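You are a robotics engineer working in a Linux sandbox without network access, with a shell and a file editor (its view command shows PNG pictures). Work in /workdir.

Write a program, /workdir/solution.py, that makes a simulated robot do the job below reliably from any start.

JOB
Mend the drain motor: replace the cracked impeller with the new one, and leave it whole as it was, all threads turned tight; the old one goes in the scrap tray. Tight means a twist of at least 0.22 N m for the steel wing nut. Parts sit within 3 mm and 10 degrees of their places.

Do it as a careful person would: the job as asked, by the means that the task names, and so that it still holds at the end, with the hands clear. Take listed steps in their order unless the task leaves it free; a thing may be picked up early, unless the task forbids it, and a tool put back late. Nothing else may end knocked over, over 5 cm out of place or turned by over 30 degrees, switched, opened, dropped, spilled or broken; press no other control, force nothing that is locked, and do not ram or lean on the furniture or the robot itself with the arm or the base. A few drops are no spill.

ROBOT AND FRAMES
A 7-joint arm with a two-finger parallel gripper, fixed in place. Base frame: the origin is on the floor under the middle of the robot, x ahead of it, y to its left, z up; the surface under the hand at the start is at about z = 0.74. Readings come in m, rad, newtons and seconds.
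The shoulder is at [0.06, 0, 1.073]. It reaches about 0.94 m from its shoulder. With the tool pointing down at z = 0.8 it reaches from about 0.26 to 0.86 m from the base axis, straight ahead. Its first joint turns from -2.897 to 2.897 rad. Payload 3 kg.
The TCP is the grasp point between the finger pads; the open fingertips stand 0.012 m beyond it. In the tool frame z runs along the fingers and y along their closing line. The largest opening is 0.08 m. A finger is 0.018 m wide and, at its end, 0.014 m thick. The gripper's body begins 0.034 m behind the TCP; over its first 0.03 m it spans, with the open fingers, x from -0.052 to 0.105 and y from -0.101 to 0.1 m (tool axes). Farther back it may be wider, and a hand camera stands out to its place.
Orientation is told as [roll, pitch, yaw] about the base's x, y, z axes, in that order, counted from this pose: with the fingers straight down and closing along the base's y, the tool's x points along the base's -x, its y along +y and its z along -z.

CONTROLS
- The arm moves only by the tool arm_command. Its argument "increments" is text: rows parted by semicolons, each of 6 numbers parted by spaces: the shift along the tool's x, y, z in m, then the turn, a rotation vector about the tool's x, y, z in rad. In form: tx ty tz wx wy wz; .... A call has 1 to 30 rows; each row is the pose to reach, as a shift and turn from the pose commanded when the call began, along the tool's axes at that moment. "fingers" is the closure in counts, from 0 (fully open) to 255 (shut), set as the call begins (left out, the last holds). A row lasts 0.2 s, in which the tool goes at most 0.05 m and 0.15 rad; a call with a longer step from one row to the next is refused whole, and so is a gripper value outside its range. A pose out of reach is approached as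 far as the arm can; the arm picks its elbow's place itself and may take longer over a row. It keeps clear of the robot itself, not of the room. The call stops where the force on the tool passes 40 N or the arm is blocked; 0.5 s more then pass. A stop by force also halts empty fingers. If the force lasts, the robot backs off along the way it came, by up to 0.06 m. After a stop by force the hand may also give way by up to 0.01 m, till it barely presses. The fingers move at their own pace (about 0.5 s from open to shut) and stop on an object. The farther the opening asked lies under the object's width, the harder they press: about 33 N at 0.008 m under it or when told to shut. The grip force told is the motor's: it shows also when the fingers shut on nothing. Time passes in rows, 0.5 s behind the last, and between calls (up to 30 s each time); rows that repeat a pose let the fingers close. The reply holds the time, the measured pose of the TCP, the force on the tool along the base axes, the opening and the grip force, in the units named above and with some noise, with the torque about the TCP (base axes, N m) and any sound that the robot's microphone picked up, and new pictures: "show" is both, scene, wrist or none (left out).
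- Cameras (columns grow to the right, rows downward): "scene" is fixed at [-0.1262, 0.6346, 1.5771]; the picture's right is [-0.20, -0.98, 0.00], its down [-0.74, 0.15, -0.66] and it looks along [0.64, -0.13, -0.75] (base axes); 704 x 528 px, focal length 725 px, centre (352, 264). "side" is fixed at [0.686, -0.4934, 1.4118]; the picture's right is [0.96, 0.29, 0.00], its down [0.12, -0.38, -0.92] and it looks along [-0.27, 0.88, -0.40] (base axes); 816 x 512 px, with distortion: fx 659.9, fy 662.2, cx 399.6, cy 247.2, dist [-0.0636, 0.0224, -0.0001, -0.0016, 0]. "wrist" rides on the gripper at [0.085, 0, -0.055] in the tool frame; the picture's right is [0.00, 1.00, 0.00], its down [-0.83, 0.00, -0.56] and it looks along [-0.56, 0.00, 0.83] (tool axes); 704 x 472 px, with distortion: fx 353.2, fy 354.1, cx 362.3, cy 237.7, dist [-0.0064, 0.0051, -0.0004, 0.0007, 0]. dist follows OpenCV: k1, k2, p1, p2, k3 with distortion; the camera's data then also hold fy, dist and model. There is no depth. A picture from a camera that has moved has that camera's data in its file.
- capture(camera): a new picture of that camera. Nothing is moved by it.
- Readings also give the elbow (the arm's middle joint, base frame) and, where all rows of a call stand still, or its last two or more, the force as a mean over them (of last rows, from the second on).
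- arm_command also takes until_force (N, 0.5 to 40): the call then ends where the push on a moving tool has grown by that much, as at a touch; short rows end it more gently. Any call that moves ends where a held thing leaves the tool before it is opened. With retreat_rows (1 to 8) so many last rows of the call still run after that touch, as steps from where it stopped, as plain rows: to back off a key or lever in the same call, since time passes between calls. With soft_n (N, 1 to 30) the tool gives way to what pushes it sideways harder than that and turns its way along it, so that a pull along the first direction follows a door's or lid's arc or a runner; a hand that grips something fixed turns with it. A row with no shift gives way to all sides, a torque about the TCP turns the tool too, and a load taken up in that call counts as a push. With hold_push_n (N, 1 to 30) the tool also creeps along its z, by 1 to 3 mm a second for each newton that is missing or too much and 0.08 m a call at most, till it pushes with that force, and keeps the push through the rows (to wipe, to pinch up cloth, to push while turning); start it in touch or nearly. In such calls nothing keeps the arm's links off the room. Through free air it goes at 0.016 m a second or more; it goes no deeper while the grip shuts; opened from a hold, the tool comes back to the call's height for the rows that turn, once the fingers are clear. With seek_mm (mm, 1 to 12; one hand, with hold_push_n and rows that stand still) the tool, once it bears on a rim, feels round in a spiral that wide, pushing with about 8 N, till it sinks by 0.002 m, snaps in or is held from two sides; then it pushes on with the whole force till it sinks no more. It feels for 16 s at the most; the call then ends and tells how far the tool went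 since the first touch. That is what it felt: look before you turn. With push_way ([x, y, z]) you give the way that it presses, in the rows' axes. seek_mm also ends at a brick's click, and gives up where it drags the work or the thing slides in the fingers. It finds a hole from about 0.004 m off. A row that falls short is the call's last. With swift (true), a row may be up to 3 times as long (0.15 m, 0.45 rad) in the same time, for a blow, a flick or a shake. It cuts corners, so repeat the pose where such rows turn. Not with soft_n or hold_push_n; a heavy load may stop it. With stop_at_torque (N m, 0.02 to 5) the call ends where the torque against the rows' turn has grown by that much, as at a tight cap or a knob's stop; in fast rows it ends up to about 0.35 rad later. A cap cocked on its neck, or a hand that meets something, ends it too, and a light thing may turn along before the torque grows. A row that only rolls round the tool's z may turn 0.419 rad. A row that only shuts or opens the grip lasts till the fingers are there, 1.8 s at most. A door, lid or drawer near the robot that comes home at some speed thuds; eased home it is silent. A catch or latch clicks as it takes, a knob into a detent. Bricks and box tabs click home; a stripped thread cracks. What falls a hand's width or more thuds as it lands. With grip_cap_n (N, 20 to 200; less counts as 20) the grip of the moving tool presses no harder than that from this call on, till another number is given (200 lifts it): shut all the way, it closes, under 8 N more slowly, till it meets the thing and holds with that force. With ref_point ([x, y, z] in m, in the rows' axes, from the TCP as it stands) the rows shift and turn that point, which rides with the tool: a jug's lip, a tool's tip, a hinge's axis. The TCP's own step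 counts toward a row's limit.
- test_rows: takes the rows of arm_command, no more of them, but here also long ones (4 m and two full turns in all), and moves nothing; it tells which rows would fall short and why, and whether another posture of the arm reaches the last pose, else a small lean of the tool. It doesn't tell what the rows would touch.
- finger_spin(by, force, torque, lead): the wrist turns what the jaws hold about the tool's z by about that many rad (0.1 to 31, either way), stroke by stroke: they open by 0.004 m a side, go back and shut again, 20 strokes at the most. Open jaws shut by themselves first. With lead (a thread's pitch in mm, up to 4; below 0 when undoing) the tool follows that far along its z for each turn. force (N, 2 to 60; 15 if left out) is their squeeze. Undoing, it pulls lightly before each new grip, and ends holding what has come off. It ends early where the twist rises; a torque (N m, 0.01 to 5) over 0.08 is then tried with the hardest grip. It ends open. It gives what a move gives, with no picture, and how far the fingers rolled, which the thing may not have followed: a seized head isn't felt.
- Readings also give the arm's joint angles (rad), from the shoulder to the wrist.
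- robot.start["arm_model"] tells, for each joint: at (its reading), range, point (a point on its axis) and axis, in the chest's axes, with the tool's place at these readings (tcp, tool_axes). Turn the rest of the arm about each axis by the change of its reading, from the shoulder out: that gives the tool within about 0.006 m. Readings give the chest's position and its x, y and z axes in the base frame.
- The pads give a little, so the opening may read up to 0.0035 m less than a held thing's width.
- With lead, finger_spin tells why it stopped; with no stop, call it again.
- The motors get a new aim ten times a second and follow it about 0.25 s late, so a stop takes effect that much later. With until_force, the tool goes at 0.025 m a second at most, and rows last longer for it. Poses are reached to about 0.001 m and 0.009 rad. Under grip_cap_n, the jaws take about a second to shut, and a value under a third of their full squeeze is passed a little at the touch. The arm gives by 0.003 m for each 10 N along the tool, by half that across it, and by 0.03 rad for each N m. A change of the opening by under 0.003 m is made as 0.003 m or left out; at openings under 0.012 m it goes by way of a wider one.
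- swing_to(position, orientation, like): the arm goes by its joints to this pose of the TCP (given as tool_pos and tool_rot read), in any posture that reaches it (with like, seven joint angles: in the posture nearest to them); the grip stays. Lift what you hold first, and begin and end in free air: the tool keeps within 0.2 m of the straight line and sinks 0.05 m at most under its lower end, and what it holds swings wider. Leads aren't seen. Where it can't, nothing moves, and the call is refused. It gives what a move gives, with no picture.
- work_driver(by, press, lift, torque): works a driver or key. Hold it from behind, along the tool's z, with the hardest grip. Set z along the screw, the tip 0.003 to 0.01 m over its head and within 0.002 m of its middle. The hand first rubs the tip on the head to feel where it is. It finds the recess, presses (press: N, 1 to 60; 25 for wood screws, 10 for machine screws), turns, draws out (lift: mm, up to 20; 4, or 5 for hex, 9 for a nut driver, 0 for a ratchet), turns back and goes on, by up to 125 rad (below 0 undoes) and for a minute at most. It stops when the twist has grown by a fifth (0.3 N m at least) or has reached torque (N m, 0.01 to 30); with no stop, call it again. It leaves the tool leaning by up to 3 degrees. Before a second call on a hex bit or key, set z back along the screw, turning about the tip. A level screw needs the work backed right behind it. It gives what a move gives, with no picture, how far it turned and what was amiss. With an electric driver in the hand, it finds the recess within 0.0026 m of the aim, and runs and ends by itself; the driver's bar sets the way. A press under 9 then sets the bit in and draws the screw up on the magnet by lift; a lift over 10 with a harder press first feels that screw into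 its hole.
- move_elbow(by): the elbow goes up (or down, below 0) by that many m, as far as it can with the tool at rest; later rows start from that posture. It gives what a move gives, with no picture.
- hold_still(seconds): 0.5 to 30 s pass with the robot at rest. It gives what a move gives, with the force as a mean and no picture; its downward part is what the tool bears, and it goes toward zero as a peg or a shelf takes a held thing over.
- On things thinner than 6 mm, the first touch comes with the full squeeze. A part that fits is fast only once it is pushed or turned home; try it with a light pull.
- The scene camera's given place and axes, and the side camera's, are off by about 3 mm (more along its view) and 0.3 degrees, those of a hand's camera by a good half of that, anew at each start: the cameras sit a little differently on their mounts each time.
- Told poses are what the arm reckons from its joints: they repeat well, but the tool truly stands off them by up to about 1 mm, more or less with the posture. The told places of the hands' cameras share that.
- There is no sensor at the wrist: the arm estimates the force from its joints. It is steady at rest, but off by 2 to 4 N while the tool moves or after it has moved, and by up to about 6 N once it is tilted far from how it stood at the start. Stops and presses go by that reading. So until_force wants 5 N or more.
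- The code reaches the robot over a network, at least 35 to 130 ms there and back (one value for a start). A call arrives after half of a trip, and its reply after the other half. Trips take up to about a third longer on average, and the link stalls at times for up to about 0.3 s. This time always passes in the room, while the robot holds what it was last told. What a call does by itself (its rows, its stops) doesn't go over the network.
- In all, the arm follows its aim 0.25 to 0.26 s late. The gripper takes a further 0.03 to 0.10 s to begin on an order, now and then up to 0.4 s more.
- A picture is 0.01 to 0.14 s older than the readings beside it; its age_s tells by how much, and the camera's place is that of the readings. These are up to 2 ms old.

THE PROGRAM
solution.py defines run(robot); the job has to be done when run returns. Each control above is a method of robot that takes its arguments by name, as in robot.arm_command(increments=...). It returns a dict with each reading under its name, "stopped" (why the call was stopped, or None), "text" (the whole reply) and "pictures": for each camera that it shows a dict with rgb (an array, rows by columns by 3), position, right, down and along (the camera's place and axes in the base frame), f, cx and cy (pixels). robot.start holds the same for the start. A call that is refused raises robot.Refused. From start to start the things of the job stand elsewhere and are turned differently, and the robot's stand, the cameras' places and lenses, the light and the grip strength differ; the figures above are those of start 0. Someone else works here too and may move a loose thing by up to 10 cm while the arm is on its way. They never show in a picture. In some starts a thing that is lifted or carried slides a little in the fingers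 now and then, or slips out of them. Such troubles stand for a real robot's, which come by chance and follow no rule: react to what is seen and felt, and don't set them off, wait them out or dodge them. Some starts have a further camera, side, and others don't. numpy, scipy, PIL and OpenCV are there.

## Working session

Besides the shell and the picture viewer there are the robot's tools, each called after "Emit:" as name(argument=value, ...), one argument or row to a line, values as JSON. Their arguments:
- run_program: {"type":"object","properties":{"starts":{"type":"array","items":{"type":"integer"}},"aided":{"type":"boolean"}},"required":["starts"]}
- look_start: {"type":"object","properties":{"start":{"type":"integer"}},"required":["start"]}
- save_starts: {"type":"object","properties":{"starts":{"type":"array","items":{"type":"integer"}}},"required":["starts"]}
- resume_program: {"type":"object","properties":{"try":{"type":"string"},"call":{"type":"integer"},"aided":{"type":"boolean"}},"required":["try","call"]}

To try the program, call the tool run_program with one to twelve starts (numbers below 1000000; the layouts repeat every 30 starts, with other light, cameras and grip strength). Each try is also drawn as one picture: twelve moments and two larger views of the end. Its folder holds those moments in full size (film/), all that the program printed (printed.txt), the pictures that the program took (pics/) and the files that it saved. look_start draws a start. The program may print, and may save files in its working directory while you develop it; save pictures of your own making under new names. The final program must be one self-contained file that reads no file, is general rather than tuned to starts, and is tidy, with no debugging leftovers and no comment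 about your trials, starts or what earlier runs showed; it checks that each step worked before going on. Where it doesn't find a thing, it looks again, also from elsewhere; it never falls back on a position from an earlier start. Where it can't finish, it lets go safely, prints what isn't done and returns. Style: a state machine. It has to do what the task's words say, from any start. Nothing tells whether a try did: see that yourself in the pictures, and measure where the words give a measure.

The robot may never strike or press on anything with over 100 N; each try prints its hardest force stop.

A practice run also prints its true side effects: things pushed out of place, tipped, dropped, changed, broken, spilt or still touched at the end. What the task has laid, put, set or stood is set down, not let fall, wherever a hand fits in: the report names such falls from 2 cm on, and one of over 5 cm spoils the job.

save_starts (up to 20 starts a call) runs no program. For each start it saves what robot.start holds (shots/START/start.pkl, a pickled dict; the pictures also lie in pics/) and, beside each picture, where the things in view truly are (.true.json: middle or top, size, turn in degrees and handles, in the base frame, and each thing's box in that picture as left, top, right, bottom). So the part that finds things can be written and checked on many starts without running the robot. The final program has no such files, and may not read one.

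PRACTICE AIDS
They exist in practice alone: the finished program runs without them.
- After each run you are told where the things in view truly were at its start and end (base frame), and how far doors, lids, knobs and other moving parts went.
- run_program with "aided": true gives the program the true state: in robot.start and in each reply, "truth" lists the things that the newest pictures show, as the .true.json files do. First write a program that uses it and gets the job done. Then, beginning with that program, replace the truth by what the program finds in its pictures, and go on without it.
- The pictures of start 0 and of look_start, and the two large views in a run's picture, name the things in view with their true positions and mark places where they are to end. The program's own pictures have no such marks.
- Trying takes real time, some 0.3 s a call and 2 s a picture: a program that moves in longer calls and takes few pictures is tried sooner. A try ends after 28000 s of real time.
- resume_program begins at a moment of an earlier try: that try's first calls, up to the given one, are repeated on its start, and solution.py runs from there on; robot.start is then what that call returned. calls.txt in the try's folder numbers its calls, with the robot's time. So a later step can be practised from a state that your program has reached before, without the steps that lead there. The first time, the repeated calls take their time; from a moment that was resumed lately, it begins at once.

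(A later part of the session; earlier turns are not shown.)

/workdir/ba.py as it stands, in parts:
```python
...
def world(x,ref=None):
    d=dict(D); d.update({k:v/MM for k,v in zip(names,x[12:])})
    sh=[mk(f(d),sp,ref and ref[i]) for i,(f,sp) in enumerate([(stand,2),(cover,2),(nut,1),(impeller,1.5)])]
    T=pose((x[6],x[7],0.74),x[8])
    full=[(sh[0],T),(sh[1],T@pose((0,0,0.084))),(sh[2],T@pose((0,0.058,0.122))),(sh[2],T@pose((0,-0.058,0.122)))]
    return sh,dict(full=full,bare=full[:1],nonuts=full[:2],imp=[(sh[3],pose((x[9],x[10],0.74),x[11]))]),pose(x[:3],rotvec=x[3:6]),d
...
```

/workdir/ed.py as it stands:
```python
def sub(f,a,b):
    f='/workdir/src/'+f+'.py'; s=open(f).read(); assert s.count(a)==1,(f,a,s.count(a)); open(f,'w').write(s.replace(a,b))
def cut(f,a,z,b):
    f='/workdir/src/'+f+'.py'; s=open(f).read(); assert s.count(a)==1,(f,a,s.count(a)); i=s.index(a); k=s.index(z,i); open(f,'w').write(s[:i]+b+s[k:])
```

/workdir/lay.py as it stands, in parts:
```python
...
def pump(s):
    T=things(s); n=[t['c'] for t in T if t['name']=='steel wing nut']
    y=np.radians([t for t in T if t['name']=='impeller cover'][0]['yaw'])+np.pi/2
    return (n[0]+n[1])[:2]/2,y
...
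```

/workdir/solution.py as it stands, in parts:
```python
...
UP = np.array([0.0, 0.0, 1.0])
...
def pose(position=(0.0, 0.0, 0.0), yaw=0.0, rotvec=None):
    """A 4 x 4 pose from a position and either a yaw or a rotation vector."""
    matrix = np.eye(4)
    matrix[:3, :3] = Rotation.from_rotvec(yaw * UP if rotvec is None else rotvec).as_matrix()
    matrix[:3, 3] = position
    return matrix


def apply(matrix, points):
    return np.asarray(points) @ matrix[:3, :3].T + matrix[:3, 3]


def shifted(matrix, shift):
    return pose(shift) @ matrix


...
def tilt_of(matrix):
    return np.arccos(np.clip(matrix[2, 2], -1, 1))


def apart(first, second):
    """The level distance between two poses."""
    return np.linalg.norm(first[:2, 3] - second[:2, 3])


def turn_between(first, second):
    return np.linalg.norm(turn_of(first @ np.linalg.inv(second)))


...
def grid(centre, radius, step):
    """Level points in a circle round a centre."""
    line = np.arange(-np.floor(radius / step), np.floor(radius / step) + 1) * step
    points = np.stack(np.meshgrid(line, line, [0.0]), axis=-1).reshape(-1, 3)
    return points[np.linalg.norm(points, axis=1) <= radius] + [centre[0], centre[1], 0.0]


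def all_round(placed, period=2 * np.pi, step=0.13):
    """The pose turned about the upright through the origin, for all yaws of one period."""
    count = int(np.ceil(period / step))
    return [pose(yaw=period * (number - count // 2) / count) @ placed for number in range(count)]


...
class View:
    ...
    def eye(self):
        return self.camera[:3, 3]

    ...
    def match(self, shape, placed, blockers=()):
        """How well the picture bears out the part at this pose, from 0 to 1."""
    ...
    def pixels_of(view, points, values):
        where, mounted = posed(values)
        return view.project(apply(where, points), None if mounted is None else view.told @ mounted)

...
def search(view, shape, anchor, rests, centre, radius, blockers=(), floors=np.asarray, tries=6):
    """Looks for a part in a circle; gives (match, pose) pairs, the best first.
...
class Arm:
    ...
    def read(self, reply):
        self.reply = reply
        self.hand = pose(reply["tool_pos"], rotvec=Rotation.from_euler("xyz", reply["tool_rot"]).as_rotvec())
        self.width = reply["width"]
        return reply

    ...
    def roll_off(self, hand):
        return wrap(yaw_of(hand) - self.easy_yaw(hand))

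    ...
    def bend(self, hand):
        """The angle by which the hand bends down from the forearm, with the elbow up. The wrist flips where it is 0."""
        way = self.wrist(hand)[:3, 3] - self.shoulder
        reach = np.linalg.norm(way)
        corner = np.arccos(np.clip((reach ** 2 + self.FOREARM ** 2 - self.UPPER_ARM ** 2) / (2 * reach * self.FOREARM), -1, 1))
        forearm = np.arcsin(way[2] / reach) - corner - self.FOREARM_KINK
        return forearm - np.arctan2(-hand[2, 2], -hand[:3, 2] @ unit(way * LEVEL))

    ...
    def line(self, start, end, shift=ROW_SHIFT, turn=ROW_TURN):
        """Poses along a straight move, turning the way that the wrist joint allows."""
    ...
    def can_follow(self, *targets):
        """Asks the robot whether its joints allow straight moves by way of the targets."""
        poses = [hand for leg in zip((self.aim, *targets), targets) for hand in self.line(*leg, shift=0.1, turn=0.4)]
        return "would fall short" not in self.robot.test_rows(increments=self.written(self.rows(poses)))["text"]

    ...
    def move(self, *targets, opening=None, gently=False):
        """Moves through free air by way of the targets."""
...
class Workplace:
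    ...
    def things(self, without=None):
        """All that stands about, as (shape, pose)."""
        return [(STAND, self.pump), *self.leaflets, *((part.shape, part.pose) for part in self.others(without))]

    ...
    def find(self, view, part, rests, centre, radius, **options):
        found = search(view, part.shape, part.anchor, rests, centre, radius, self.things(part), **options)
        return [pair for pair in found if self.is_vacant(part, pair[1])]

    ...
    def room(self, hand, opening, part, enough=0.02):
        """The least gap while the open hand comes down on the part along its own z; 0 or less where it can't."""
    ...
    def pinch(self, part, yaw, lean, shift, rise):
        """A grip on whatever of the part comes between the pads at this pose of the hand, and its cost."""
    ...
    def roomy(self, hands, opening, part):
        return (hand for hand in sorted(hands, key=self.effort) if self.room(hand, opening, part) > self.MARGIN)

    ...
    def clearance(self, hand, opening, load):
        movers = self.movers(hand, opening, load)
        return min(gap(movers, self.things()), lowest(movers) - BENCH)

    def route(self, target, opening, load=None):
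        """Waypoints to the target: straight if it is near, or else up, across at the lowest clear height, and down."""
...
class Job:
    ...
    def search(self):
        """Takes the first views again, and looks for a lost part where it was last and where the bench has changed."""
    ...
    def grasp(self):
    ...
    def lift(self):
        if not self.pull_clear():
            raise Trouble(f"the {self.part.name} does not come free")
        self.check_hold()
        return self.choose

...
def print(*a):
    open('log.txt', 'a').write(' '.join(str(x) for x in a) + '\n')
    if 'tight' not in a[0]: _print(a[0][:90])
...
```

```bash
cd /workdir && head -c 29000 src/g_job.py
```

```text
# ----------------------------------------------------------- state machine

class Job:
    """The state machine. Each state is a method that returns the next state."""

    CLOSE = 0.035           # the height over a grip for the last look
    EMPTY = 1.2 * MM        # an opening below this holds nothing
    HOLD_NOISE = np.array([1.8 * MM, 1.8 * MM, 1.8 * MM, 0.12, 0.12, 0.12])
    PITCH = 1.0 * MM
    MOST_HALF_TURNS = 20
    TIGHT = 0.45            # N m: twice what is asked, as the torque is only estimated
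    MOST_STEPS, MOST_SETBACKS = 500, 45

    def __init__(self, robot):
        self.robot = robot
        self.arm = Arm(robot)
        self.world = Workplace(self.arm)
        self.mount = np.eye(4)
        self.part = self.goal = None        # the part at work and the place it is to go to
        self.grip = self.held = None        # how it is taken, and its pose in the hand while it is held
        self.planned = None                 # the hand pose that the present step is making for
        self.survey_hands = []              # the hand poses from which the bench was first seen
        self.setbacks = 0

    def run(self):
        state = self.find_pump
        for _ in range(self.MOST_STEPS):
            log_state(self, state)
            try:
                state = state()
            except (Trouble, self.robot.Refused) as trouble:
                print(f"Trouble: {trouble}.")
                state = self.recover
                self.setbacks += 1
            if state is None:
                return
            if self.setbacks > self.MOST_SETBACKS:
                break
        self.give_up()

    # ------------------------------------------------------------- looking

    def look(self):
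        picture = self.arm.picture()
        blockers = fingers_at(self.arm.hand, self.arm.width, FINGER_SHADOW)
        if self.held is not None:
            blockers.append((self.part.shape, self.arm.hand @ self.held))
        return View(picture, self.mount, blockers)

    def fixed_views(self):
        for name in self.robot.start["pictures"]:
            if name != "wrist":
                yield View(self.robot.capture(camera=name)["pictures"][name])

    def spot_pump(self, views):
        found = [pair for view in views for pair in search(
            view, PUMP, ((-60, 0, 106), YELLOW), all_round(pose(BENCH * UP)), self.arm.shoulder, 0.9)[:1]]
        match, placed = max(found, key=itemgetter(0), default=(0, None))
        return placed if match > GOOD_MATCH else None

    def look_round(self, centre):
        """Views of a place from three sides."""
        arm, world, views = self.arm, self.world, []
        for turn in np.array([1.9, 0.0, -1.9]) * np.copysign(1, arm.roll_off(arm.aim)):
            for height, nearer in product((0.23, 0.32), (0.0, 0.06, 0.12)):
                over = pose(centre * LEVEL + (BENCH + height) * UP + nearer * unit((arm.shoulder - centre) * LEVEL))
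                hand = over @ pose(yaw=arm.easy_yaw(over) + turn) @ pose((-0.03, 0, 0))
                if arm.reaches(hand) and world.clearance(hand, 0.08, self.load) > 0.025:
                    self.travel(hand, 0.08 if self.held is None else None)
                    views.append(self.look())
                    break
        return views

    def look_for(self, part, centres, radius, least):
        """Searches round one centre after another; tells whether the part was found with this match at least."""
        best = (least, None)
        for centre in centres:
            self.setbacks += 1
            best = max(best, self.world.locate(part, self.look_round(centre), centre, radius), key=itemgetter(0))
            log('search', part.name, round(float(best[0]), 2))
            if best[0] > part.sure:
                break
        if best[1] is not None:
            self.world.settle(part, best[1])
            log('found', part.name, part.place.name, part.middle(part.pose).round(4), np.degrees(tilt_of(part.pose)).round(), truth_of(self, part))
        return best[1] is not None

    def sight(self, part, view):
        """Brings the part's pose up to date; tells whether it is about where it was thought to be."""
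        world, before = self.world, part.pose
        rests = all_round(shifted(before, -before[:3, 3] * LEVEL), part.period if tilt_of(before) < 0.01 else 2 * np.pi)
        found = best_fits(view, part.shape, [before], ON_A_LEVEL, 2 * MM, world.things(part))
        if part.place != Place.ASTRAY or found[0][0] < GOOD_MATCH:
            found += world.find(view, part, rests, before[:3, 3], 0.012)[:1]
        if part.place == Place.BENCH and all(match < SURE_MATCH for match, _ in found):
            found += world.find(view, part, rests, before[:3, 3], 0.15, floors=world.over_bench)[:1]
        match, placed = max(found, key=itemgetter(0))
        log('sight', part.name, [round(float(m), 2) for m, _ in found], found and ((placed - before)[:2, 3] / MM).round(1), found and np.degrees(turn_of(placed @ np.linalg.inv(before))[2]).round(1))
        if part.place in (Place.PUMP, Place.STUD):
            if match > GOOD_MATCH and apart(placed, before) < 3.5 * MM:
                part.pose = shifted(placed, (before - placed)[:3, 3])
                return turn_between(placed, before) < 0.2
        elif match > GOOD_MATCH:
            unmoved = apart(placed, before) < 5 * MM and turn_between(placed, before) < 0.2
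            if unmoved or match > SURE_MATCH:
                part.pose = placed
                return unmoved
        world.false_sightings.append(before)
        part.lose(before)
        return False

    def check_hold(self):
        """Makes sure that the part is in the fingers and measures whether it has slid in them."""
        arm, part = self.arm, self.part
        picture = arm.picture()
        if arm.width < self.EMPTY:
            raise Trouble(f"the {part.name} is not in the fingers")
        view = View(picture, self.mount, fingers_at(np.eye(4), arm.width, FINGER_SHADOW), arm.hand)
        guesses = [shifted(self.held, -slide * MM * arm.hand[2, :3]) for slide in (0, 2, 4, 6, 9, 12, 16)]
        match, held = best_fits(view, part.shape, guesses, IN_THE_FINGERS, 2 * MM)[0]
        change = np.r_[(held - self.held)[:3, 3], turn_of(held @ np.linalg.inv(self.held))]
        log('hold', part.name, round(float(match), 2), (change[:3] / MM).round(1), change[3:].round(2), arm.width, 'SLID' if np.any(np.abs(change) > self.HOLD_NOISE) else '')
        if match > 0.5:
            self.held = nudged(self.held, change * (np.abs(change) > self.HOLD_NOISE))
        if match <= 0.5 or tilt_of(self.held) > 0.1 or abs(arm.width - self.grip.width) > 3 * MM:
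            self.grip = replace(self.grip, awkward=1)

    # ------------------------------------------------------------ handling

    @property
    def load(self):
        return None if self.held is None else (self.part.shape, self.held)

    @property
    def held_pose(self):
        return self.arm.hand @ self.held

    def travel(self, target, opening=None):
        arm, world = self.arm, self.world
        if arm.cramped:
            arm.feel(arm.raised(arm.aim, world.CEILING), 15)
            if arm.hand[2, 3] > world.CEILING - 0.05:
                arm.swing(self.survey_hands[0])
        arm.raise_elbow(0.05)
        arm.move(*world.route(target, max(arm.width, opening or 0), self.load), opening=opening, gently=self.held is not None)

    def shut(self, grip):
        self.arm.grip(0.0)
        if self.arm.width < self.EMPTY or (grip.plain and abs(self.arm.width - grip.width) > 4 * MM):
            raise Trouble(f"the fingers missed the {self.part.name}")
        self.grip, self.held = grip, np.linalg.inv(grip.hand)

    def pull_clear(self):
        """Raises the held part off what it stands on or sticks in; tells whether it came free."""
        arm, world, part = self.arm, self.world, self.part
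        start, bottom = arm.aim, lowest([(part.shape, self.held_pose)])
        if world.is_over_pump(self.held_pose):
            way = [shifted(start, max(0, (world.pump @ part.seat)[2, 3] + part.entry + 8 * MM - bottom) * UP)]
        else:
            rise = max(0, BENCH + 0.035 - bottom)
            way = [shifted(start, min(rise, 0.01) * UP), start @ pose(rise / start[2, 2] * UP)]
        free = not any(arm.feel(hand, 14) for hand in way) or arm.width < self.EMPTY
        if free:
            part.place = Place.HAND
        return free

    def set_down(self, hand, floor):
        """Lowers the held part till it stands on a floor, and lets go of it."""
        arm, part = self.arm, self.part

        def height():
            return lowest(self.world.movers(arm.hand, arm.width, self.load)) - floor

        arm.move(shifted(hand, (arm.aim - hand)[2, 3] * UP))
        touched = arm.feel(shifted(hand, -0.015 * UP))
        log('down', touched, round(height() / MM, 1), np.degrees(tilt_of(self.held_pose)).round())
        if arm.width < self.EMPTY or height() > 6 * MM:
            self.check_hold()
        if not touched or height() > (6 * MM if self.grip.plain else 18 * MM):
            raise Trouble(f"the {part.name} did not come to stand")
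        self.world.settle(part, self.world.stood(part, self.held_pose, floor) if self.grip.rights else self.held_pose)
        self.let_go()

    def let_go(self):
        self.arm.grip(max(self.grip.opening, self.arm.width + 10 * MM))
        self.held = None
        self.arm.move(self.arm.aim @ pose(self.world.HOVER * UP))

    def regrip(self, roll):
        """Lets go of the nut, lifts the fingers over its wings, rolls back and takes it again."""
        arm, nut = self.arm, self.part
        above = shifted(arm.aim, 0.022 * UP)
        back = arm.arc(above, above, roll, 0.0, arm.ROW_ROLL)
        self.held = None
        if arm.follow([arm.aim, arm.aim, above, *back], self.grip.opening):
            raise Trouble(f"the fingers caught on the {nut.name}")
        arm.raise_elbow()
        grip = min(nut.grips, key=lambda grip: abs(wrap(yaw_of(nut.pose @ grip.hand) - yaw_of(arm.aim))))
        arm.move(nut.pose @ grip.hand)
        self.shut(grip)

    def turn_nut(self, angle, **options):
        """Turns the held nut about its stud, clockwise below 0; tells whether the turn was stopped."""
        arm, nut = self.arm, self.part
        seat, before = self.world.pump @ nut.seat, arm.roll_off(arm.aim)
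        rise = max(self.PITCH * angle / (2 * np.pi), (seat - nut.pose)[2, 3])
        stopped = arm.follow(arm.arc(arm.aim, seat, angle, rise, arm.ROW_TURN if options else arm.ROW_ROLL), **options)
        turned = arm.roll_off(arm.aim) - before
        nut.pose = nut.pose @ pose(rise * turned / angle * UP, turned)
        log('turn', round(turned, 2), stopped, arm.reply['wrist_torque'][2], arm.reply['force'], arm.width, round((nut.pose - seat)[2, 3] / MM, 1))
        return stopped

    def wind_back(self):
        """Regrips the nut if the wrist has no room left to turn it on; gives the room."""
        if self.arm.roll_off(self.arm.aim) < 0.1 - np.pi / 2:
            self.regrip(np.pi)
        return self.arm.roll_off(self.arm.aim) + np.pi / 2

    def comes_off(self):
        """Pulls lightly at the held nut."""
        arm = self.arm
        height = arm.hand[2, 3]
        arm.follow([shifted(arm.aim, 3 * MM * UP)] * 2)
        log('pull', round((arm.hand[2, 3] - height) / MM, 1))
        return arm.hand[2, 3] - height > 1.5 * MM

    # -------------------------------------------------------------- states

    def find_pump(self):
        """Finds the pump in the pictures at hand or from other sides, and checks it from above."""
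        arm, world = self.arm, self.world
        pictures = self.robot.start["pictures"].values()
        arm.follow(arm.line(arm.aim, arm.raised(arm.aim, world.CEILING)))
        guess = self.spot_pump(View(picture) for picture in pictures)
        for azimuth in (0.8, 0.0, -0.8, 0.4, 1.2, 1.6, None):
            if guess is not None:
                arm.swing(guess @ pose((-0.17, 0, world.CEILING - BENCH)), opening=0.08)
                world.survey, self.survey_hands = [self.look()], [arm.hand]
                world.pump = self.spot_pump(world.survey)
                if world.pump is not None and apart(world.pump, guess) < 0.05:
                    return self.calibrate
            if azimuth is not None:
                arm.swing(pose(arm.shoulder * LEVEL + world.CEILING * UP, azimuth) @ pose((0.42, 0, 0)))
                guess = self.spot_pump([self.look(), *self.fixed_views()])
        raise Trouble("the pump is nowhere to be seen")

    def calibrate(self):
        """Fits the pump's pose and the hand camera's mount to views from three sides."""
        arm, world = self.arm, self.world
        for turn, height in ((-2.0, 0.30), (0.0, 0.22), (2.0, 0.22)):
            arm.raise_elbow(0.05)
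            arm.move(pose(world.pump[:3, 3] + height * UP, arm.easy_yaw(world.pump) + turn))
            world.survey.append(self.look())
            self.survey_hands.append(arm.hand)
        world.pump, self.mount = refine(world.survey, PUMP, world.pump, ON_A_LEVEL, 8 * MM, mount=np.eye(4))
        log('pump', world.pump[:2, 3].round(4), np.degrees(yaw_of(world.pump)).round(2), (self.mount[:3, 3] / MM).round(1))
        if min(view.match(PUMP, world.pump) for view in world.survey) < GOOD_MATCH:
            raise Trouble("the views of the pump do not agree")
        for part in (*world.nuts, world.cover, world.old):
            part.pose = world.pump @ part.seat
        return self.map_bench

    def map_bench(self):
        """Finds the leaflets, the scrap tray and the new impeller in the views of the pump."""
        world = self.world
        world.leaflets = find_leaflets(world.survey, world.pump)
        log('leaflets', [((np.linalg.inv(world.pump) @ w)[:2, 3].round(3), np.degrees(yaw_of(w) - yaw_of(world.pump)).round()) for _, w in world.leaflets])
        for part in (world.tray, world.new):
            rests = part.rests([(0, 0)])
            found = [pair for view in world.survey for pair in world.find(view, part, rests, world.pump[:3, 3], 0.47)]
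            match, placed = max(found, key=itemgetter(0), default=(0, None))
            log('map', part.name, round(float(match), 2))
            if match > GOOD_MATCH:
                world.settle(part, placed)
        world.note_survey()
        return self.choose

    def steps_left(self):
        """The parts that have yet to be moved, each with its next place."""
        world = self.world
        take_off = [(part, Place.BENCH) for part in (*world.nuts, world.cover)]
        swap = [(world.old, Place.TRAY), (world.new, Place.PUMP)]
        put_on = [(part, Place.PUMP) for part in (world.cover, *world.nuts)]
        steps = swap + put_on if world.new.place == Place.PUMP else take_off + swap
        return [(part, place) for part, place in steps if part.place != place]

    def choose(self):
        """Decides what is to be done next."""
        self.planned = None
        if self.world.lost():
            return self.search
        if self.held is None:
            self.part, self.goal = next(iter(self.steps_left()), (None, None))
            return self.approach if self.part else self.inspect
        if self.goal == Place.TRAY:
            return self.scrap
        return self.fit if self.goal == Place.PUMP and self.grip.plain else self.park

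    def search(self):
        """Takes the first views again, and looks for a lost part where it was last and where the bench has changed."""
        world, part = self.world, self.world.lost()
        if part.near is None:
            return self.comb
        views = []
        for hand in self.survey_hands:
            self.travel(hand, 0.08 if self.held is None else None)
            views.append(self.look())
        world.compare(views)
        spots = sorted(islice(world.changed_spots(), 4), key=lambda spot: np.linalg.norm((spot - part.near) * LEVEL))
        for spot in (part.near, part.pose[:3, 3], world.pump[:3, 3]):
            if all(np.linalg.norm((spot - other) * LEVEL) > 0.05 for other in spots):
                spots.append(spot)
        return self.choose if self.look_for(part, spots, 0.1, part.sure - 0.1) else self.comb

    def comb(self):
        """Looks for a lost part everywhere round the pump."""
        world, part = self.world, self.world.lost()
        world.changes = []
        centres = apply(world.pump, [(0, -0.2, 0), (-0.15, 0, 0), (0, 0.2, 0), (0.08, 0, 0), (-0.05, -0.38, 0)])
        if not self.look_for(part, centres, 0.18, GOOD_MATCH):
            raise Trouble(f"the {part.name} is nowhere to be seen")
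        return self.choose

    def approach(self):
        """Brings the open hand over the part, and makes sure twice that it is still there."""
        arm, world, part = self.arm, self.world, self.part
        self.grip = grip = world.grip_for(part) or world.pinch_for(part)
        log('grip', part.name, 'room', round(world.room(part.pose @ self.grip.hand, self.grip.opening, part) / MM, 1), 'awk', round(self.grip.awkward, 2), 'w', round(self.grip.width / MM), np.degrees(tilt_of(part.pose @ self.grip.hand)).round())

        def is_ready():
            return self.sight(part, self.look()) and world.room(part.pose @ grip.hand, grip.opening, part) > 0

        self.planned = part.pose @ grip.hand
        self.travel(self.planned @ pose(world.HOVER * UP), grip.opening)
        arm.raise_elbow()
        if is_ready():
            arm.move(part.pose @ grip.hand @ pose(self.CLOSE * UP))
            if is_ready():
                return self.grasp
            arm.move(arm.aim @ pose((world.HOVER - self.CLOSE) * UP))
        return self.choose

    def grasp(self):
        arm, part = self.arm, self.part
        hand = part.pose @ self.grip.hand
        arm.move(hand @ pose(self.CLOSE * UP))
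        if not arm.feel(hand, 8):
            arm.move(hand)
        elif np.linalg.norm((arm.hand - hand)[:3, 3]) > 3 * MM:
            raise Trouble(f"the fingers touched something at the {part.name}")
        self.shut(self.grip)
        if part in self.world.nuts and part.place in (Place.PUMP, Place.STUD):
            part.place = Place.STUD
            return self.engage if self.goal == Place.PUMP else self.unscrew
        part.place = Place.HAND
        return self.lift

    def unscrew(self):
        """Turns the nut off by half turns, and pulls at it after each."""
        arm, nut = self.arm, self.part
        for _ in range(self.MOST_HALF_TURNS):
            if self.turn_nut(max(0.2, np.pi / 2 - arm.roll_off(arm.aim))):
                raise Trouble(f"the {nut.name} does not turn")
            if self.comes_off():
                return self.lift
            self.regrip(-np.pi)
        raise Trouble(f"the {nut.name} does not come off")

    def lift(self):
        if not self.pull_clear():
            raise Trouble(f"the {self.part.name} does not come free")
        self.check_hold()
        return self.choose

    def park(self):
        """Stands the held part on a free piece of the bench, righting it if it was taken lying."""
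        self.planned = self.world.parking_for(self.part, self.held, self.grip)
        self.travel(shifted(self.planned, self.CLOSE * UP))
        self.check_hold()
        self.set_down(self.planned, BENCH)
        return self.confirm

    def scrap(self):
        """Sets the cracked impeller down in the tray, making sure twice that the tray is still there."""
        world = self.world
        for height in (world.HOVER, self.CLOSE + 0.01):
            self.planned = world.scrapping_for(self.held, self.grip)
            self.travel(shifted(self.planned, height * UP))
            self.check_hold()
            if not self.sight(world.tray, self.look()):
                return self.choose
        self.set_down(world.scrapping_for(self.held, self.grip), BENCH + TRAY_FLOOR * MM)
        return self.confirm

    def fit(self):
        """Puts the held part on its shaft or studs, feeling for the way if it does not slide on."""
        arm, world, part = self.arm, self.world, self.part
        seat, is_nut = world.pump @ part.seat, part in world.nuts

        def is_on():
            log('fit', round((self.held_pose - seat)[2, 3] / MM, 1), ((self.held_pose - seat)[:2, 3] / MM).round(1))
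            return (self.held_pose - seat)[2, 3] < (part.entry - 2.5 * MM if is_nut else 5.5 * MM)

        self.planned = world.seating_for(part, self.held, self.grip.opening)
        self.travel(shifted(self.planned, (part.entry + 0.015) * UP))
        arm.raise_elbow()
        self.check_hold()
        if not self.grip.plain:
            return self.park
        hand = world.seating_for(part, self.held, self.grip.opening)
        arm.move(shifted(hand, (part.entry + 0.005) * UP))
        arm.feel(shifted(hand, -4 * MM * UP))
        if arm.width < self.EMPTY or not is_on():
            self.check_hold()
        if not is_on():
            arm.seek(8 if is_nut else 10)
        if not is_on():
            arm.feel(shifted(arm.aim, ((hand - arm.aim)[2, 3] - 4 * MM) * UP), 10)
        if not is_on():
            raise Trouble(f"the {part.name} does not go on")
        if is_nut:
            part.pose, part.place = pose(apply(seat, THREAD * MM * UP), yaw_of(self.held_pose)), Place.STUD
            return self.engage
        part.pose, part.place = seat, Place.PUMP
        self.let_go()
        return self.confirm

    def engage(self):
        """Starts the nut on its thread with a light push, and tries it with a pull."""
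        arm = self.arm
        for _ in range(3):
            room = self.wind_back()
            arm.follow([shifted(arm.aim, -1.5 * MM * UP)])
            self.turn_nut(-room, stop_at_torque=0.4)
            turned = shifted(arm.aim, 1.5 * MM * UP)
            arm.follow([turned])
            loose = self.comes_off()
            arm.follow([turned])
            if not loose:
                return self.run_down
        raise Trouble(f"the {self.part.name} does not take its thread")

    def run_down(self):
        """Spins the nut down its stud till it meets the cover."""
        for _ in range(self.MOST_HALF_TURNS):
            if self.turn_nut(-self.wind_back(), stop_at_torque=0.4):
                return self.tighten
        raise Trouble(f"the {self.part.name} does not meet the cover")

    def tighten(self):
        """Turns the nut on in small steps. Its twist is the torque that goes when the fingers open."""
        arm, nut = self.arm, self.part
        for step in range(20):
            self.turn_nut(-min(0.15, self.wind_back()))
            loaded = arm.twist()
            log('twist', round(loaded, 2))
            if step > 1 and loaded < self.TIGHT / 2 and arm.width < self.grip.width:
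                break
            if loaded > self.TIGHT + 0.15:
                arm.grip(self.grip.opening)
                twist = loaded - arm.twist()
                log('true twist', round(twist, 2))
                if twist > self.TIGHT:
                    print(f"The {nut.name} is tight, with {twist:.2f} N m.")
                    nut.pose[2, 3], nut.place = (self.world.pump @ nut.seat)[2, 3], Place.PUMP
                    self.let_go()
                    return self.confirm
                self.shut(self.grip)
        return self.run_down

    def confirm(self):
        """Looks whether the part is where it was put."""
        world, part, view = self.world, self.part, self.look()
        self.sight(part, view)
        if part.place == Place.TRAY:
            self.sight(world.tray, view)
            if not world.is_in_tray(part):
                part.lose(part.pose)
        return self.choose

    def inspect(self):
        """Draws the hand back and looks whether all is still as it should be."""
        world = self.world
        self.part = world.old
        over = pose(world.tray.pose[:3, 3] + 0.32 * UP)
        self.travel(over @ pose(yaw=self.arm.easy_yaw(over)) @ pose((-0.05, 0, 0)), 0.08)
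        self.confirm()
        if self.steps_left() or world.tray.place == Place.LOST:
            return self.choose
        print("The drain motor is mended.")
        return None

    def recover(self):
        """Backs off after a trouble. A part that is held is put down and taken afresh."""
        arm, world, part = self.arm, self.world, self.part
        if world.cover.pose is None:
            return self.find_pump
        if self.planned is not None:
            world.failed_hands.append(self.planned)
        if self.held is not None:
            if arm.width > self.EMPTY and self.pull_clear():
                self.grip = replace(self.grip, awkward=1)
                return self.park
            part.lose(self.held_pose)
            self.held = None
        elif part is not None and part.place not in (Place.PUMP, Place.TRAY, Place.LOST):
            part.lose(part.pose)
        if self.grip is not None and arm.width < self.grip.opening - 3 * MM:
            arm.grip(self.grip.opening)
        if arm.aim[2, 3] < BENCH + 0.2:
            arm.feel(arm.aim @ pose(0.05 * UP), 15)
        return self.choose

    def give_up(self):
        """Puts down what is held, draws the hand back and tells what is not done."""
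        arm, world = self.arm, self.world
        troubles = (Trouble, self.robot.Refused)
        with suppress(*troubles):
            if self.held is not None and self.pull_clear():
                self.park()
        with suppress(*troubles):
            if self.held is not None:
                arm.feel(shifted(arm.aim, (BENCH - arm.aim[2, 3]) * UP))
                self.part.place = Place.ASTRAY
                self.let_go()
        with suppress(*troubles):
            arm.feel(shifted(arm.aim, max(0, BENCH + 0.3 - arm.aim[2, 3]) * UP), 15)
        print("The drain motor is not mended.")
        for part, place in self.steps_left():
            print(f"Not done: the {part.name} is {part.place.value}, not {place.value}.")
        if world.new.place != Place.PUMP:
            print("Not done: the cover and the wing nuts are not put back over a new impeller.")


def run(robot):
    Job(robot).run()
```

```bash
cd /workdir && tail -c +29001 src/g_job.py; cat src/z_dev.py
```

```text
import time as _time
_T0 = _time.time(); REAL_LIMIT = 4500
class _Abort(BaseException): pass
def log_state(job, state):
    if (globals().get('STOP_AT') and (state.__name__ == STOP_AT or job.setbacks > 2)) or _time.time() - _T0 > REAL_LIMIT or (globals().get('DRILL') and job.world.new.place == Place.PUMP): raise _Abort
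    open('log.txt', 'a').write(f"{job.arm.reply['time_s']:6.1f} s  {state.__name__} {job.part.name if job.part else ''} #{len(job.robot.calls)} cpu {_time.process_time():.0f}\n")
def truth_of(job, part):
    key = {'left': 'steel', 'righ': 'steel', 'cove': 'impeller c'}.get(part.name[:4], part.name[:5])
    for n, k, r in job.robot.calls[::-1][:6]:
        T = [t for t in r.get('truth', []) if t['name'].startswith(key) and 'centre' in t] if isinstance(r, dict) else []
        if T:
            t = min(T, key=lambda t: np.linalg.norm(t['centre'] - part.middle(part.pose)))
            return 'truth', t['centre'], t['tilt']
_LOG = []
def log(*a):
    _LOG.append(' '.join(str(x) for x in a))
    open('log.txt', 'a').write('      ' + _LOG[-1] + '\n')
_print = print
def print(*a):
    open('log.txt', 'a').write(' '.join(str(x) for x in a) + '\n')
    if 'tight' not in a[0]: _print(a[0][:90])
class _Rec:
    def __init__(s, robot):
        s._r = robot; s.start = robot.start; s.Refused = robot.Refused; s.calls = []
    def __getattr__(s, name):
        def f(**k):
            if _time.time() - _T0 > REAL_LIMIT + 200: raise _Abort
            try: r = getattr(s._r, name)(**k)
            except s.Refused as e:
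                s.calls.append((name, k, str(e))); raise
            c = dict(r); c['pictures'] = {n: dict(p, rgb=cv2.imencode('.png', np.asarray(p['rgb']))[1]) for n, p in (r.get('pictures') or {}).items()}
            s.calls.append((name, k, c))
            if r.get('stopped'): log('#%d stop:' % len(s.calls), r['stopped'][:110])
            for l in r['text'].split('\n'):
                if 'sound' in l or 'heard' in l: log('#%d' % len(s.calls), l[:200])
            if r.get('pictures'): log('#%d pic' % len(s.calls), [(t['name'][:9], t.get('centre'), t.get('yaw'), t.get('tilt')) for t in r.get('truth', []) if t['name'][:5] in ('steel', 'impel', 'crack', 'new i')] or '')
            return r
        return f
_run = run
def run(robot):
    import pickle, time
    np.set_printoptions(suppress=True, linewidth=200)
    rec = _Rec(robot); t = time.time()
    try: _run(rec)
    except _Abort: _print('aborted')
    finally:
        pickle.dump(dict(start=robot.start, calls=rec.calls), open('calls.pkl', 'wb')); _print('real %.0f cpu %.0f' % (time.time() - t, time.process_time()))
```

```bash
cd /workdir && cat src/y_check.py src/x_probe.py; cat runs/036_start51/log.txt | tail -20 | cut -c1-220; grep -n -A12 "tighten left" runs/033_start51/log.txt | head -60 | cut -c1-200
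```

```text
def _check(self):
    arm, world = self.arm, self.world
    for nut in world.nuts:
        self.part, self.goal = nut, Place.PUMP
        for _ in range(4):
            if self.approach() == self.grasp: break
        y0 = yaw_of(nut.pose)
        self.grasp(); self.wind_back()
        seq = [arm.twist()]
        for _ in range(7):
            self.turn_nut(-0.1); seq.append(arm.twist())
        arm.grip(self.grip.opening); zero = arm.twist()
        nut.place = Place.PUMP; self.let_go(); self.sight(nut, self.look())
        print(nut.name[:5], 'seq', (np.array(seq) - zero).round(2), 'yaw', np.degrees([y0, wrap(yaw_of(nut.pose) - y0, np.pi)]).round())
    raise _Abort
Job.choose = _check

def run(robot):
    arm = Arm(robot)
    def show(tag):
        r = arm.reply
        print(tag, r['tool_pos'], r['joint angles'], r['elbow'], r['force'], (r['stopped'] or '')[:70], [l[:110] for l in r['text'].split('\n') if 'out of reach' in l])
    def go(az, r, z, like=True):
        p = arm.shoulder * LEVEL + [r * np.cos(az), r * np.sin(az), z]
        kw = dict(like=[az, -0.5, 0, 2.1, 0, 1.2, -0.78]) if like else {}
        try:
            arm.read(robot.swing_to(position=[float(v) for v in p], orientation=[0, 0, float(wrap(az + 0.78))], **kw)); show(f'swing {az} {r} {z} t={arm.reply["time_s"]}'); return True
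        except robot.Refused as e: print('refused', az, r, z, e)
    go(2.85, 0.12, 1.4) or go(2.85, 0.4, 1.2) or go(2.85, 0.4, 1.2, False) or go(2.6, 0.5, 1.15, False)
    go(1.2, 0.42, 1.15) or go(2.85, 0.12, 1.4) or go(2.85, 0.2, 1.35)
    go(1.2, 0.42, 1.15) or go(1.2, 0.12, 1.4)
    go(1.2, 0.42, 1.15)
      sight left wing nut [0.54, 0.74] [-0.7 -0.4] 33.6
left  seq [-0.04  0.19  0.05  0.08 -0.   -0.05  0.54  0.72] yaw [38. -7.]
      grip right wing nut room 14.8 awk 0 w 14 0.0
      #67 pic 
      sight right wing nut [0.53, 0.72] [-0.7 -0.4] 14.2
      grip right wing nut room 14.8 awk 0 w 14 0.0
      #69 pic 
      sight right wing nut [0.71, 0.46] [-0.9 -0.5] 0.2
      #71 pic 
      sight right wing nut [0.85, 0.85] [-0.7 -0.2] -0.5
      turn -0.1 False 0.32 [0.0, 0.7, 0.3] 0.0135 0.0
      turn -0.1 False 0.34 [-0.9, -0.5, 1.0] 0.0138 0.0
      turn -0.1 False 0.23 [-0.5, 0.7, 0.3] 0.014 0.0
      turn -0.1 False 0.19 [-1.8, -3.1, 1.9] 0.014 0.0
      turn -0.1 False 0.07 [0.0, -4.6, 1.5] 0.014 0.0
      turn -0.1 False 0.95 [-3.0, -3.0, 1.5] 0.0143 0.0
      turn -0.1 False 1.2 [-4.3, -2.2, 1.4] 0.0146 0.0
      #122 pic 
      sight right wing nut [0.49, 0.72] [-1.  -0.3] 33.2
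right seq [ 0.01  0.13  0.13  0.02 -0.04 -0.17  0.53  0.67] yaw [59. -7.]
236: 629.4 s  tighten left wing nut #315 cpu 51
237-      turn -0.15 False 0.24 [-1.0, -0.3, 0.2] 0.014 -0.0
238-      twist 0.19
239-      turn -0.15 False 0.2 [-0.4, -0.7, -0.6] 0.014 -0.0
240-      twist 0.16
241-      turn -0.15 False 0.31 [-0.8, -1.5, 0.4] 0.0143 0.0
242-      twist 0.17
243-      turn -0.15 False 0.47 [-1.5, -0.4, 0.0] 0.0143 0.0
244-      twist 0.36
245-      turn -0.15 False 0.52 [-1.3, -1.1, 0.4] 0.0143 0.0
246-      twist 0.39
247-      turn -0.15 False 0.78 [-1.9, -1.0, 0.2] 0.0143 0.0
248-      twist 0.55
```

```bash
cd /workdir && cat > mkfinal.py <<'EOF'
import re, ast, py_compile, collections
text = ''.join(open(f'src/{n}.py').read() for n in 'a_head b_geom c_models d_view e_arm f_plan g_job'.split())
lines = [l for l in text.split('\n') if not re.match(r'\s*(log|log_state)\(', l)]
text = '\n'.join(lines)
open('solution.py', 'w').write(text)
py_compile.compile('solution.py', doraise=True)
tree = ast.parse(text)
used = collections.Counter()
for n in ast.walk(tree):
    if isinstance(n, ast.Name) and isinstance(n.ctx, ast.Load): used[n.id] += 1
    if isinstance(n, ast.Attribute) and isinstance(n.ctx, ast.Load): used[n.attr] += 1
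for n in ast.walk(tree):
    names = []
    if isinstance(n, (ast.FunctionDef, ast.ClassDef)): names = [n.name]
    if isinstance(n, (ast.Import, ast.ImportFrom)): names = [a.asname or a.name for a in n.names]
    if isinstance(n, ast.Name) and isinstance(n.ctx, ast.Store): names = [n.id]
    if isinstance(n, ast.Attribute) and isinstance(n.ctx, ast.Store): names = [n.attr]
    if isinstance(n, ast.arg): names = [n.arg]
    for name in names:
        if not used[name] and not name.startswith('_'): print('unused', name, n.lineno)
for f in ast.walk(tree):
    if isinstance(f, ast.FunctionDef):
        loads = {n.id for n in ast.walk(f) if isinstance(n, ast.Name) and isinstance(n.ctx, ast.Load)}
        for n in ast.walk(f):
            if isinstance(n, ast.Name) and isinstance(n.ctx, ast.Store) and n.id not in loads and n.id != '_': print('unused local', f.name, n.id)
            if isinstance(n, ast.arg) and n.arg not in loads and n.arg != 'self': print('unused arg', f.name, n.arg)
print(len(lines), 'lines; longest', max(map(len, lines)), '; over 120:', sum(len(l) > 120 for l in lines))
print([l for l in lines if re.search(r'truth|open\(|pickle|\blog\(', l)])
EOF
python3 mkfinal.py; awk 'length>120{print FILENAME":"NR": "length": "$0}' solution.py | cut -c1-190
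```

```text
1739 lines; longest 133 ; over 120: 20
["    WOOD = (0.19, 0.29)     # the bench's log(red / green) and log(green / blue), to balance the colours by", '        self.tone = np.log(self.rgb + 30)', '        red, green, blue = np.moveaxis(np.log(self.rgb + 4), -1, 0)', '            slack = int(np.ceil(1.5 ** np.round(np.log(0.7 * step * view.scale(placed[:3, 3])) / np.log(1.5))))']
solution.py:214: 122:         if np.linalg.norm(apply(placed, shape.centre) - apply(where, other.centre)) < shape.radius + other.radius + reach:
solution.py:387: 124:         """How much the picture differs near each pixel from an earlier one from the same place; nan at the moved things."""
solution.py:390: 125:         change = self.tone - cv2.warpPerspective(earlier.tone, warp, self.tone.shape[1::-1], borderMode=cv2.BORDER_REPLICATE)
solution.py:478: 121:                 slopes = [np.sum((pixels_of(view, shape.points[index], change + 1e-6 * step) - pixels) * normals, axis=1)
solution.py:538: 129:         if len(rivals) < tries and all(apart(placed, other) > 4 * step or turn_between(placed, other) > 0.3 for other in rivals):
solution.py:541: 133:     for changes in (np.outer(np.arange(-3, 4) * 0.12, np.eye(6)[5]), np.pad(grid((0, 0), 2.2 * step, 1.5 * step), [(0, 0), (0, 3)])):
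solution.py:627: 127:         corner = np.arccos(np.clip((reach ** 2 + self.FOREARM ** 2 - self.UPPER_ARM ** 2) / (2 * reach * self.FOREARM), -1, 1))
solution.py:719: 122:         """Goes to a pose high over the bench. If the camera mast is in the way, the arm folds over its shoulder first."""
solution.py:929: 124:         self.changes = [(view, view.changes(earlier, self.pump[:3, 3], moved)) for earlier, view in zip(self.survey, views)]
solution.py:979: 121:             yield [placed for view in views for _, placed in self.find(view, part, rests, centre, radius, **options)[:4]]
solution.py:984: 125:                 yield [placed for view in views for _, placed in self.find(view, part, rests, centre, part.shape.radius)[:2]]
solution.py:1040: 125:         return tilt_of(hand) < 0.1 or self.arm.can_follow(shifted(hand, self.HOVER * UP), hand, hand @ pose(self.HOVER * UP))
solution.py:1045: 125:         failures = sum(np.abs(hand - other)[:3, :3].max() < 0.2 and apart(hand, other) < 0.02 for other in self.failed_hands)
solution.py:1046: 122:         return 0.05 * abs(arm.roll_off(hand) - arm.roll_off(arm.aim)) + 2 * max(0, 0.25 - arm.bend(hand)) + 0.7 * failures
solution.py:1109: 122:                 best = sorted(best + [(*self.pinch(part, *sample), sample) for sample in samples], key=itemgetter(0))[:25]
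solution.py:1110: 122:                 samples = self.random.normal(np.repeat([sample for *_, sample in best], 8, axis=0), spread * (high - low))
solution.py:1137: 122:                 yield from self.roomy([shifted(hand, spot) for hand in all_round(centred, step=0.27)], grip.opening, part)
solution.py:1181: 121:         return any(self.room(placed @ grip.hand, grip.opening, part) > room for grip in part.grips if grip.awkward < 0.2)
solution.py:1213: 126:             if all(self.clearance(hand, opening, load) > wanted for leg in legs for hand in self.arm.line(*leg, 0.015, 0.15)):
solution.py:1357: 126:         arm.move(*world.route(target, max(arm.width, opening or 0), self.load), opening=opening, gently=self.held is not None)
```

```bash
cd /workdir && cat > e16.py <<'EOF'
from ed import sub
sub('b_geom', '''        if np.linalg.norm(apply(placed, shape.centre) - apply(where, other.centre)) < shape.radius + other.radius + reach:
''', '''        distance = np.linalg.norm(apply(placed, shape.centre) - apply(where, other.centre))
        if distance < shape.radius + other.radius + reach:
''')
sub('d_view', '''"""How much the picture differs near each pixel from an earlier one from the same place; nan at the moved things."""''',
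 '''"""How much each pixel differs from an earlier picture from the same place; nan at the moved things."""''')
sub('d_view', '''        change = self.tone - cv2.warpPerspective(earlier.tone, warp, self.tone.shape[1::-1], borderMode=cv2.BORDER_REPLICATE)
''', '''        size = self.tone.shape[1::-1]
        change = self.tone - cv2.warpPerspective(earlier.tone, warp, size, borderMode=cv2.BORDER_REPLICATE)
''')
sub('d_view', '''                slopes = [np.sum((pixels_of(view, shape.points[index], change + 1e-6 * step) - pixels) * normals, axis=1)
''', '''                points = shape.points[index]
                slopes = [np.sum((pixels_of(view, points, change + 1e-6 * step) - pixels) * normals, axis=1)
''')
sub('d_view', '''        if len(rivals) < tries and all(apart(placed, other) > 4 * step or turn_between(placed, other) > 0.3 for other in rivals):
''', '''        if len(rivals) < tries and all(
                apart(placed, other) > 4 * step or turn_between(placed, other) > 0.3 for other in rivals):
''')
sub('d_view', '''    for changes in (np.outer(np.arange(-3, 4) * 0.12, np.eye(6)[5]), np.pad(grid((0, 0), 2.2 * step, 1.5 * step), [(0, 0), (0, 3)])):
''', '''    small_turns = np.outer(np.arange(-3, 4) * 0.12, np.eye(6)[5])
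    small_shifts = np.pad(grid((0, 0), 2.2 * step, 1.5 * step), [(0, 0), (0, 3)])
    for changes in (small_turns, small_shifts):
''')
sub('e_arm', '''        corner = np.arccos(np.clip((reach ** 2 + self.FOREARM ** 2 - self.UPPER_ARM ** 2) / (2 * reach * self.FOREARM), -1, 1))
        forearm = np.arcsin(way[2] / reach) - corner - self.FOREARM_KINK
''', '''        cosine = (reach ** 2 + self.FOREARM ** 2 - self.UPPER_ARM ** 2) / (2 * reach * self.FOREARM)
        forearm = np.arcsin(way[2] / reach) - np.arccos(np.clip(cosine, -1, 1)) - self.FOREARM_KINK
''')
sub('e_arm', '''"""Goes to a pose high over the bench. If the camera mast is in the way, the arm folds over its shoulder first."""''',
 '''"""Goes to a pose high over the bench, folding the arm over its shoulder if the mast is in the way."""''')
sub('f_plan', '''        self.changes = [(view, view.changes(earlier, self.pump[:3, 3], moved)) for earlier, view in zip(self.survey, views)]
''', '''        self.changes = [(view, view.changes(earlier, self.pump[:3, 3], moved))
                        for earlier, view in zip(self.survey, views)]
''')
sub('f_plan', '''            yield [placed for view in views for _, placed in self.find(view, part, rests, centre, radius, **options)[:4]]
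''', '''            yield [placed for view in views
                   for _, placed in self.find(view, part, rests, centre, radius, **options)[:4]]
''')
sub('f_plan', '''                yield [placed for view in views for _, placed in self.find(view, part, rests, centre, part.shape.radius)[:2]]
''', '''                yield [placed for view in views
                       for _, placed in self.find(view, part, rests, centre, part.shape.radius)[:2]]
''')
sub('f_plan', '''        return tilt_of(hand) < 0.1 or self.arm.can_follow(shifted(hand, self.HOVER * UP), hand, hand @ pose(self.HOVER * UP))
''', '''        hover = self.HOVER * UP
        return tilt_of(hand) < 0.1 or self.arm.can_follow(shifted(hand, hover), hand, hand @ pose(hover))
''')
sub('f_plan', '''        failures = sum(np.abs(hand - other)[:3, :3].max() < 0.2 and apart(hand, other) < 0.02 for other in self.failed_hands)
        return 0.05 * abs(arm.roll_off(hand) - arm.roll_off(arm.aim)) + 2 * max(0, 0.25 - arm.bend(hand)) + 0.7 * failures
''', '''        roll = abs(arm.roll_off(hand) - arm.roll_off(arm.aim))
        failures = sum(np.abs(hand - other)[:3, :3].max() < 0.2 and apart(hand, other) < 0.02
                       for other in self.failed_hands)
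        return 0.05 * roll + 2 * max(0, 0.25 - arm.bend(hand)) + 0.7 * failures
''')
sub('f_plan', '''                best = sorted(best + [(*self.pinch(part, *sample), sample) for sample in samples], key=itemgetter(0))[:25]
                samples = self.random.normal(np.repeat([sample for *_, sample in best], 8, axis=0), spread * (high - low))
''', '''                tried = [(*self.pinch(part, *sample), sample) for sample in samples]
                best = sorted(best + tried, key=itemgetter(0))[:25]
                parents = np.repeat([sample for *_, sample in best], 8, axis=0)
                samples = self.random.normal(parents, spread * (high - low))
''')
sub('f_plan', '''                yield from self.roomy([shifted(hand, spot) for hand in all_round(centred, step=0.27)], grip.opening, part)
''', '''                hands = [shifted(hand, spot) for hand in all_round(centred, step=0.27)]
                yield from self.roomy(hands, grip.opening, part)
''')
sub('f_plan', '''        return any(self.room(placed @ grip.hand, grip.opening, part) > room for grip in part.grips if grip.awkward < 0.2)
''', '''        return any(self.room(placed @ grip.hand, grip.opening, part) > room
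                   for grip in part.grips if grip.awkward < 0.2)
''')
sub('f_plan', '''            if all(self.clearance(hand, opening, load) > wanted for leg in legs for hand in self.arm.line(*leg, 0.015, 0.15)):
''', '''            hands = (hand for leg in legs for hand in self.arm.line(*leg, 0.015, 0.15))
            if all(self.clearance(hand, opening, load) > wanted for hand in hands):
''')
sub('g_job', '''        arm.move(*world.route(target, max(arm.width, opening or 0), self.load), opening=opening, gently=self.held is not None)
''', '''        way = world.route(target, max(arm.width, opening or 0), self.load)
        arm.move(*way, opening=opening, gently=self.held is not None)
''')
sub('g_job', '''    def grasp(self):
        arm, part''', '''    def grasp(self):
        """Feels down to the part and shuts the fingers on it."""
        arm, part''')
sub('g_job', '''    def lift(self):
        if not''', '''    def lift(self):
        """Raises the part and makes sure that it has come along."""
        if not''')
EOF
python3 e16.py && python3 mkfinal.py | head -3 | cut -c1-200; awk 'length>120{print NR": "length": "$0}' solution.py | cut -c1-190; diff -r src src_v7 | grep -c '^[<>]'
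```

```text
1759 lines; longest 120 ; over 120: 0
["    WOOD = (0.19, 0.29)     # the bench's log(red / green) and log(green / blue), to balance the colours by", '        self.tone = np.log(self.rgb + 30)', '        red, green, blue = np.moveaxis(np.
62
```

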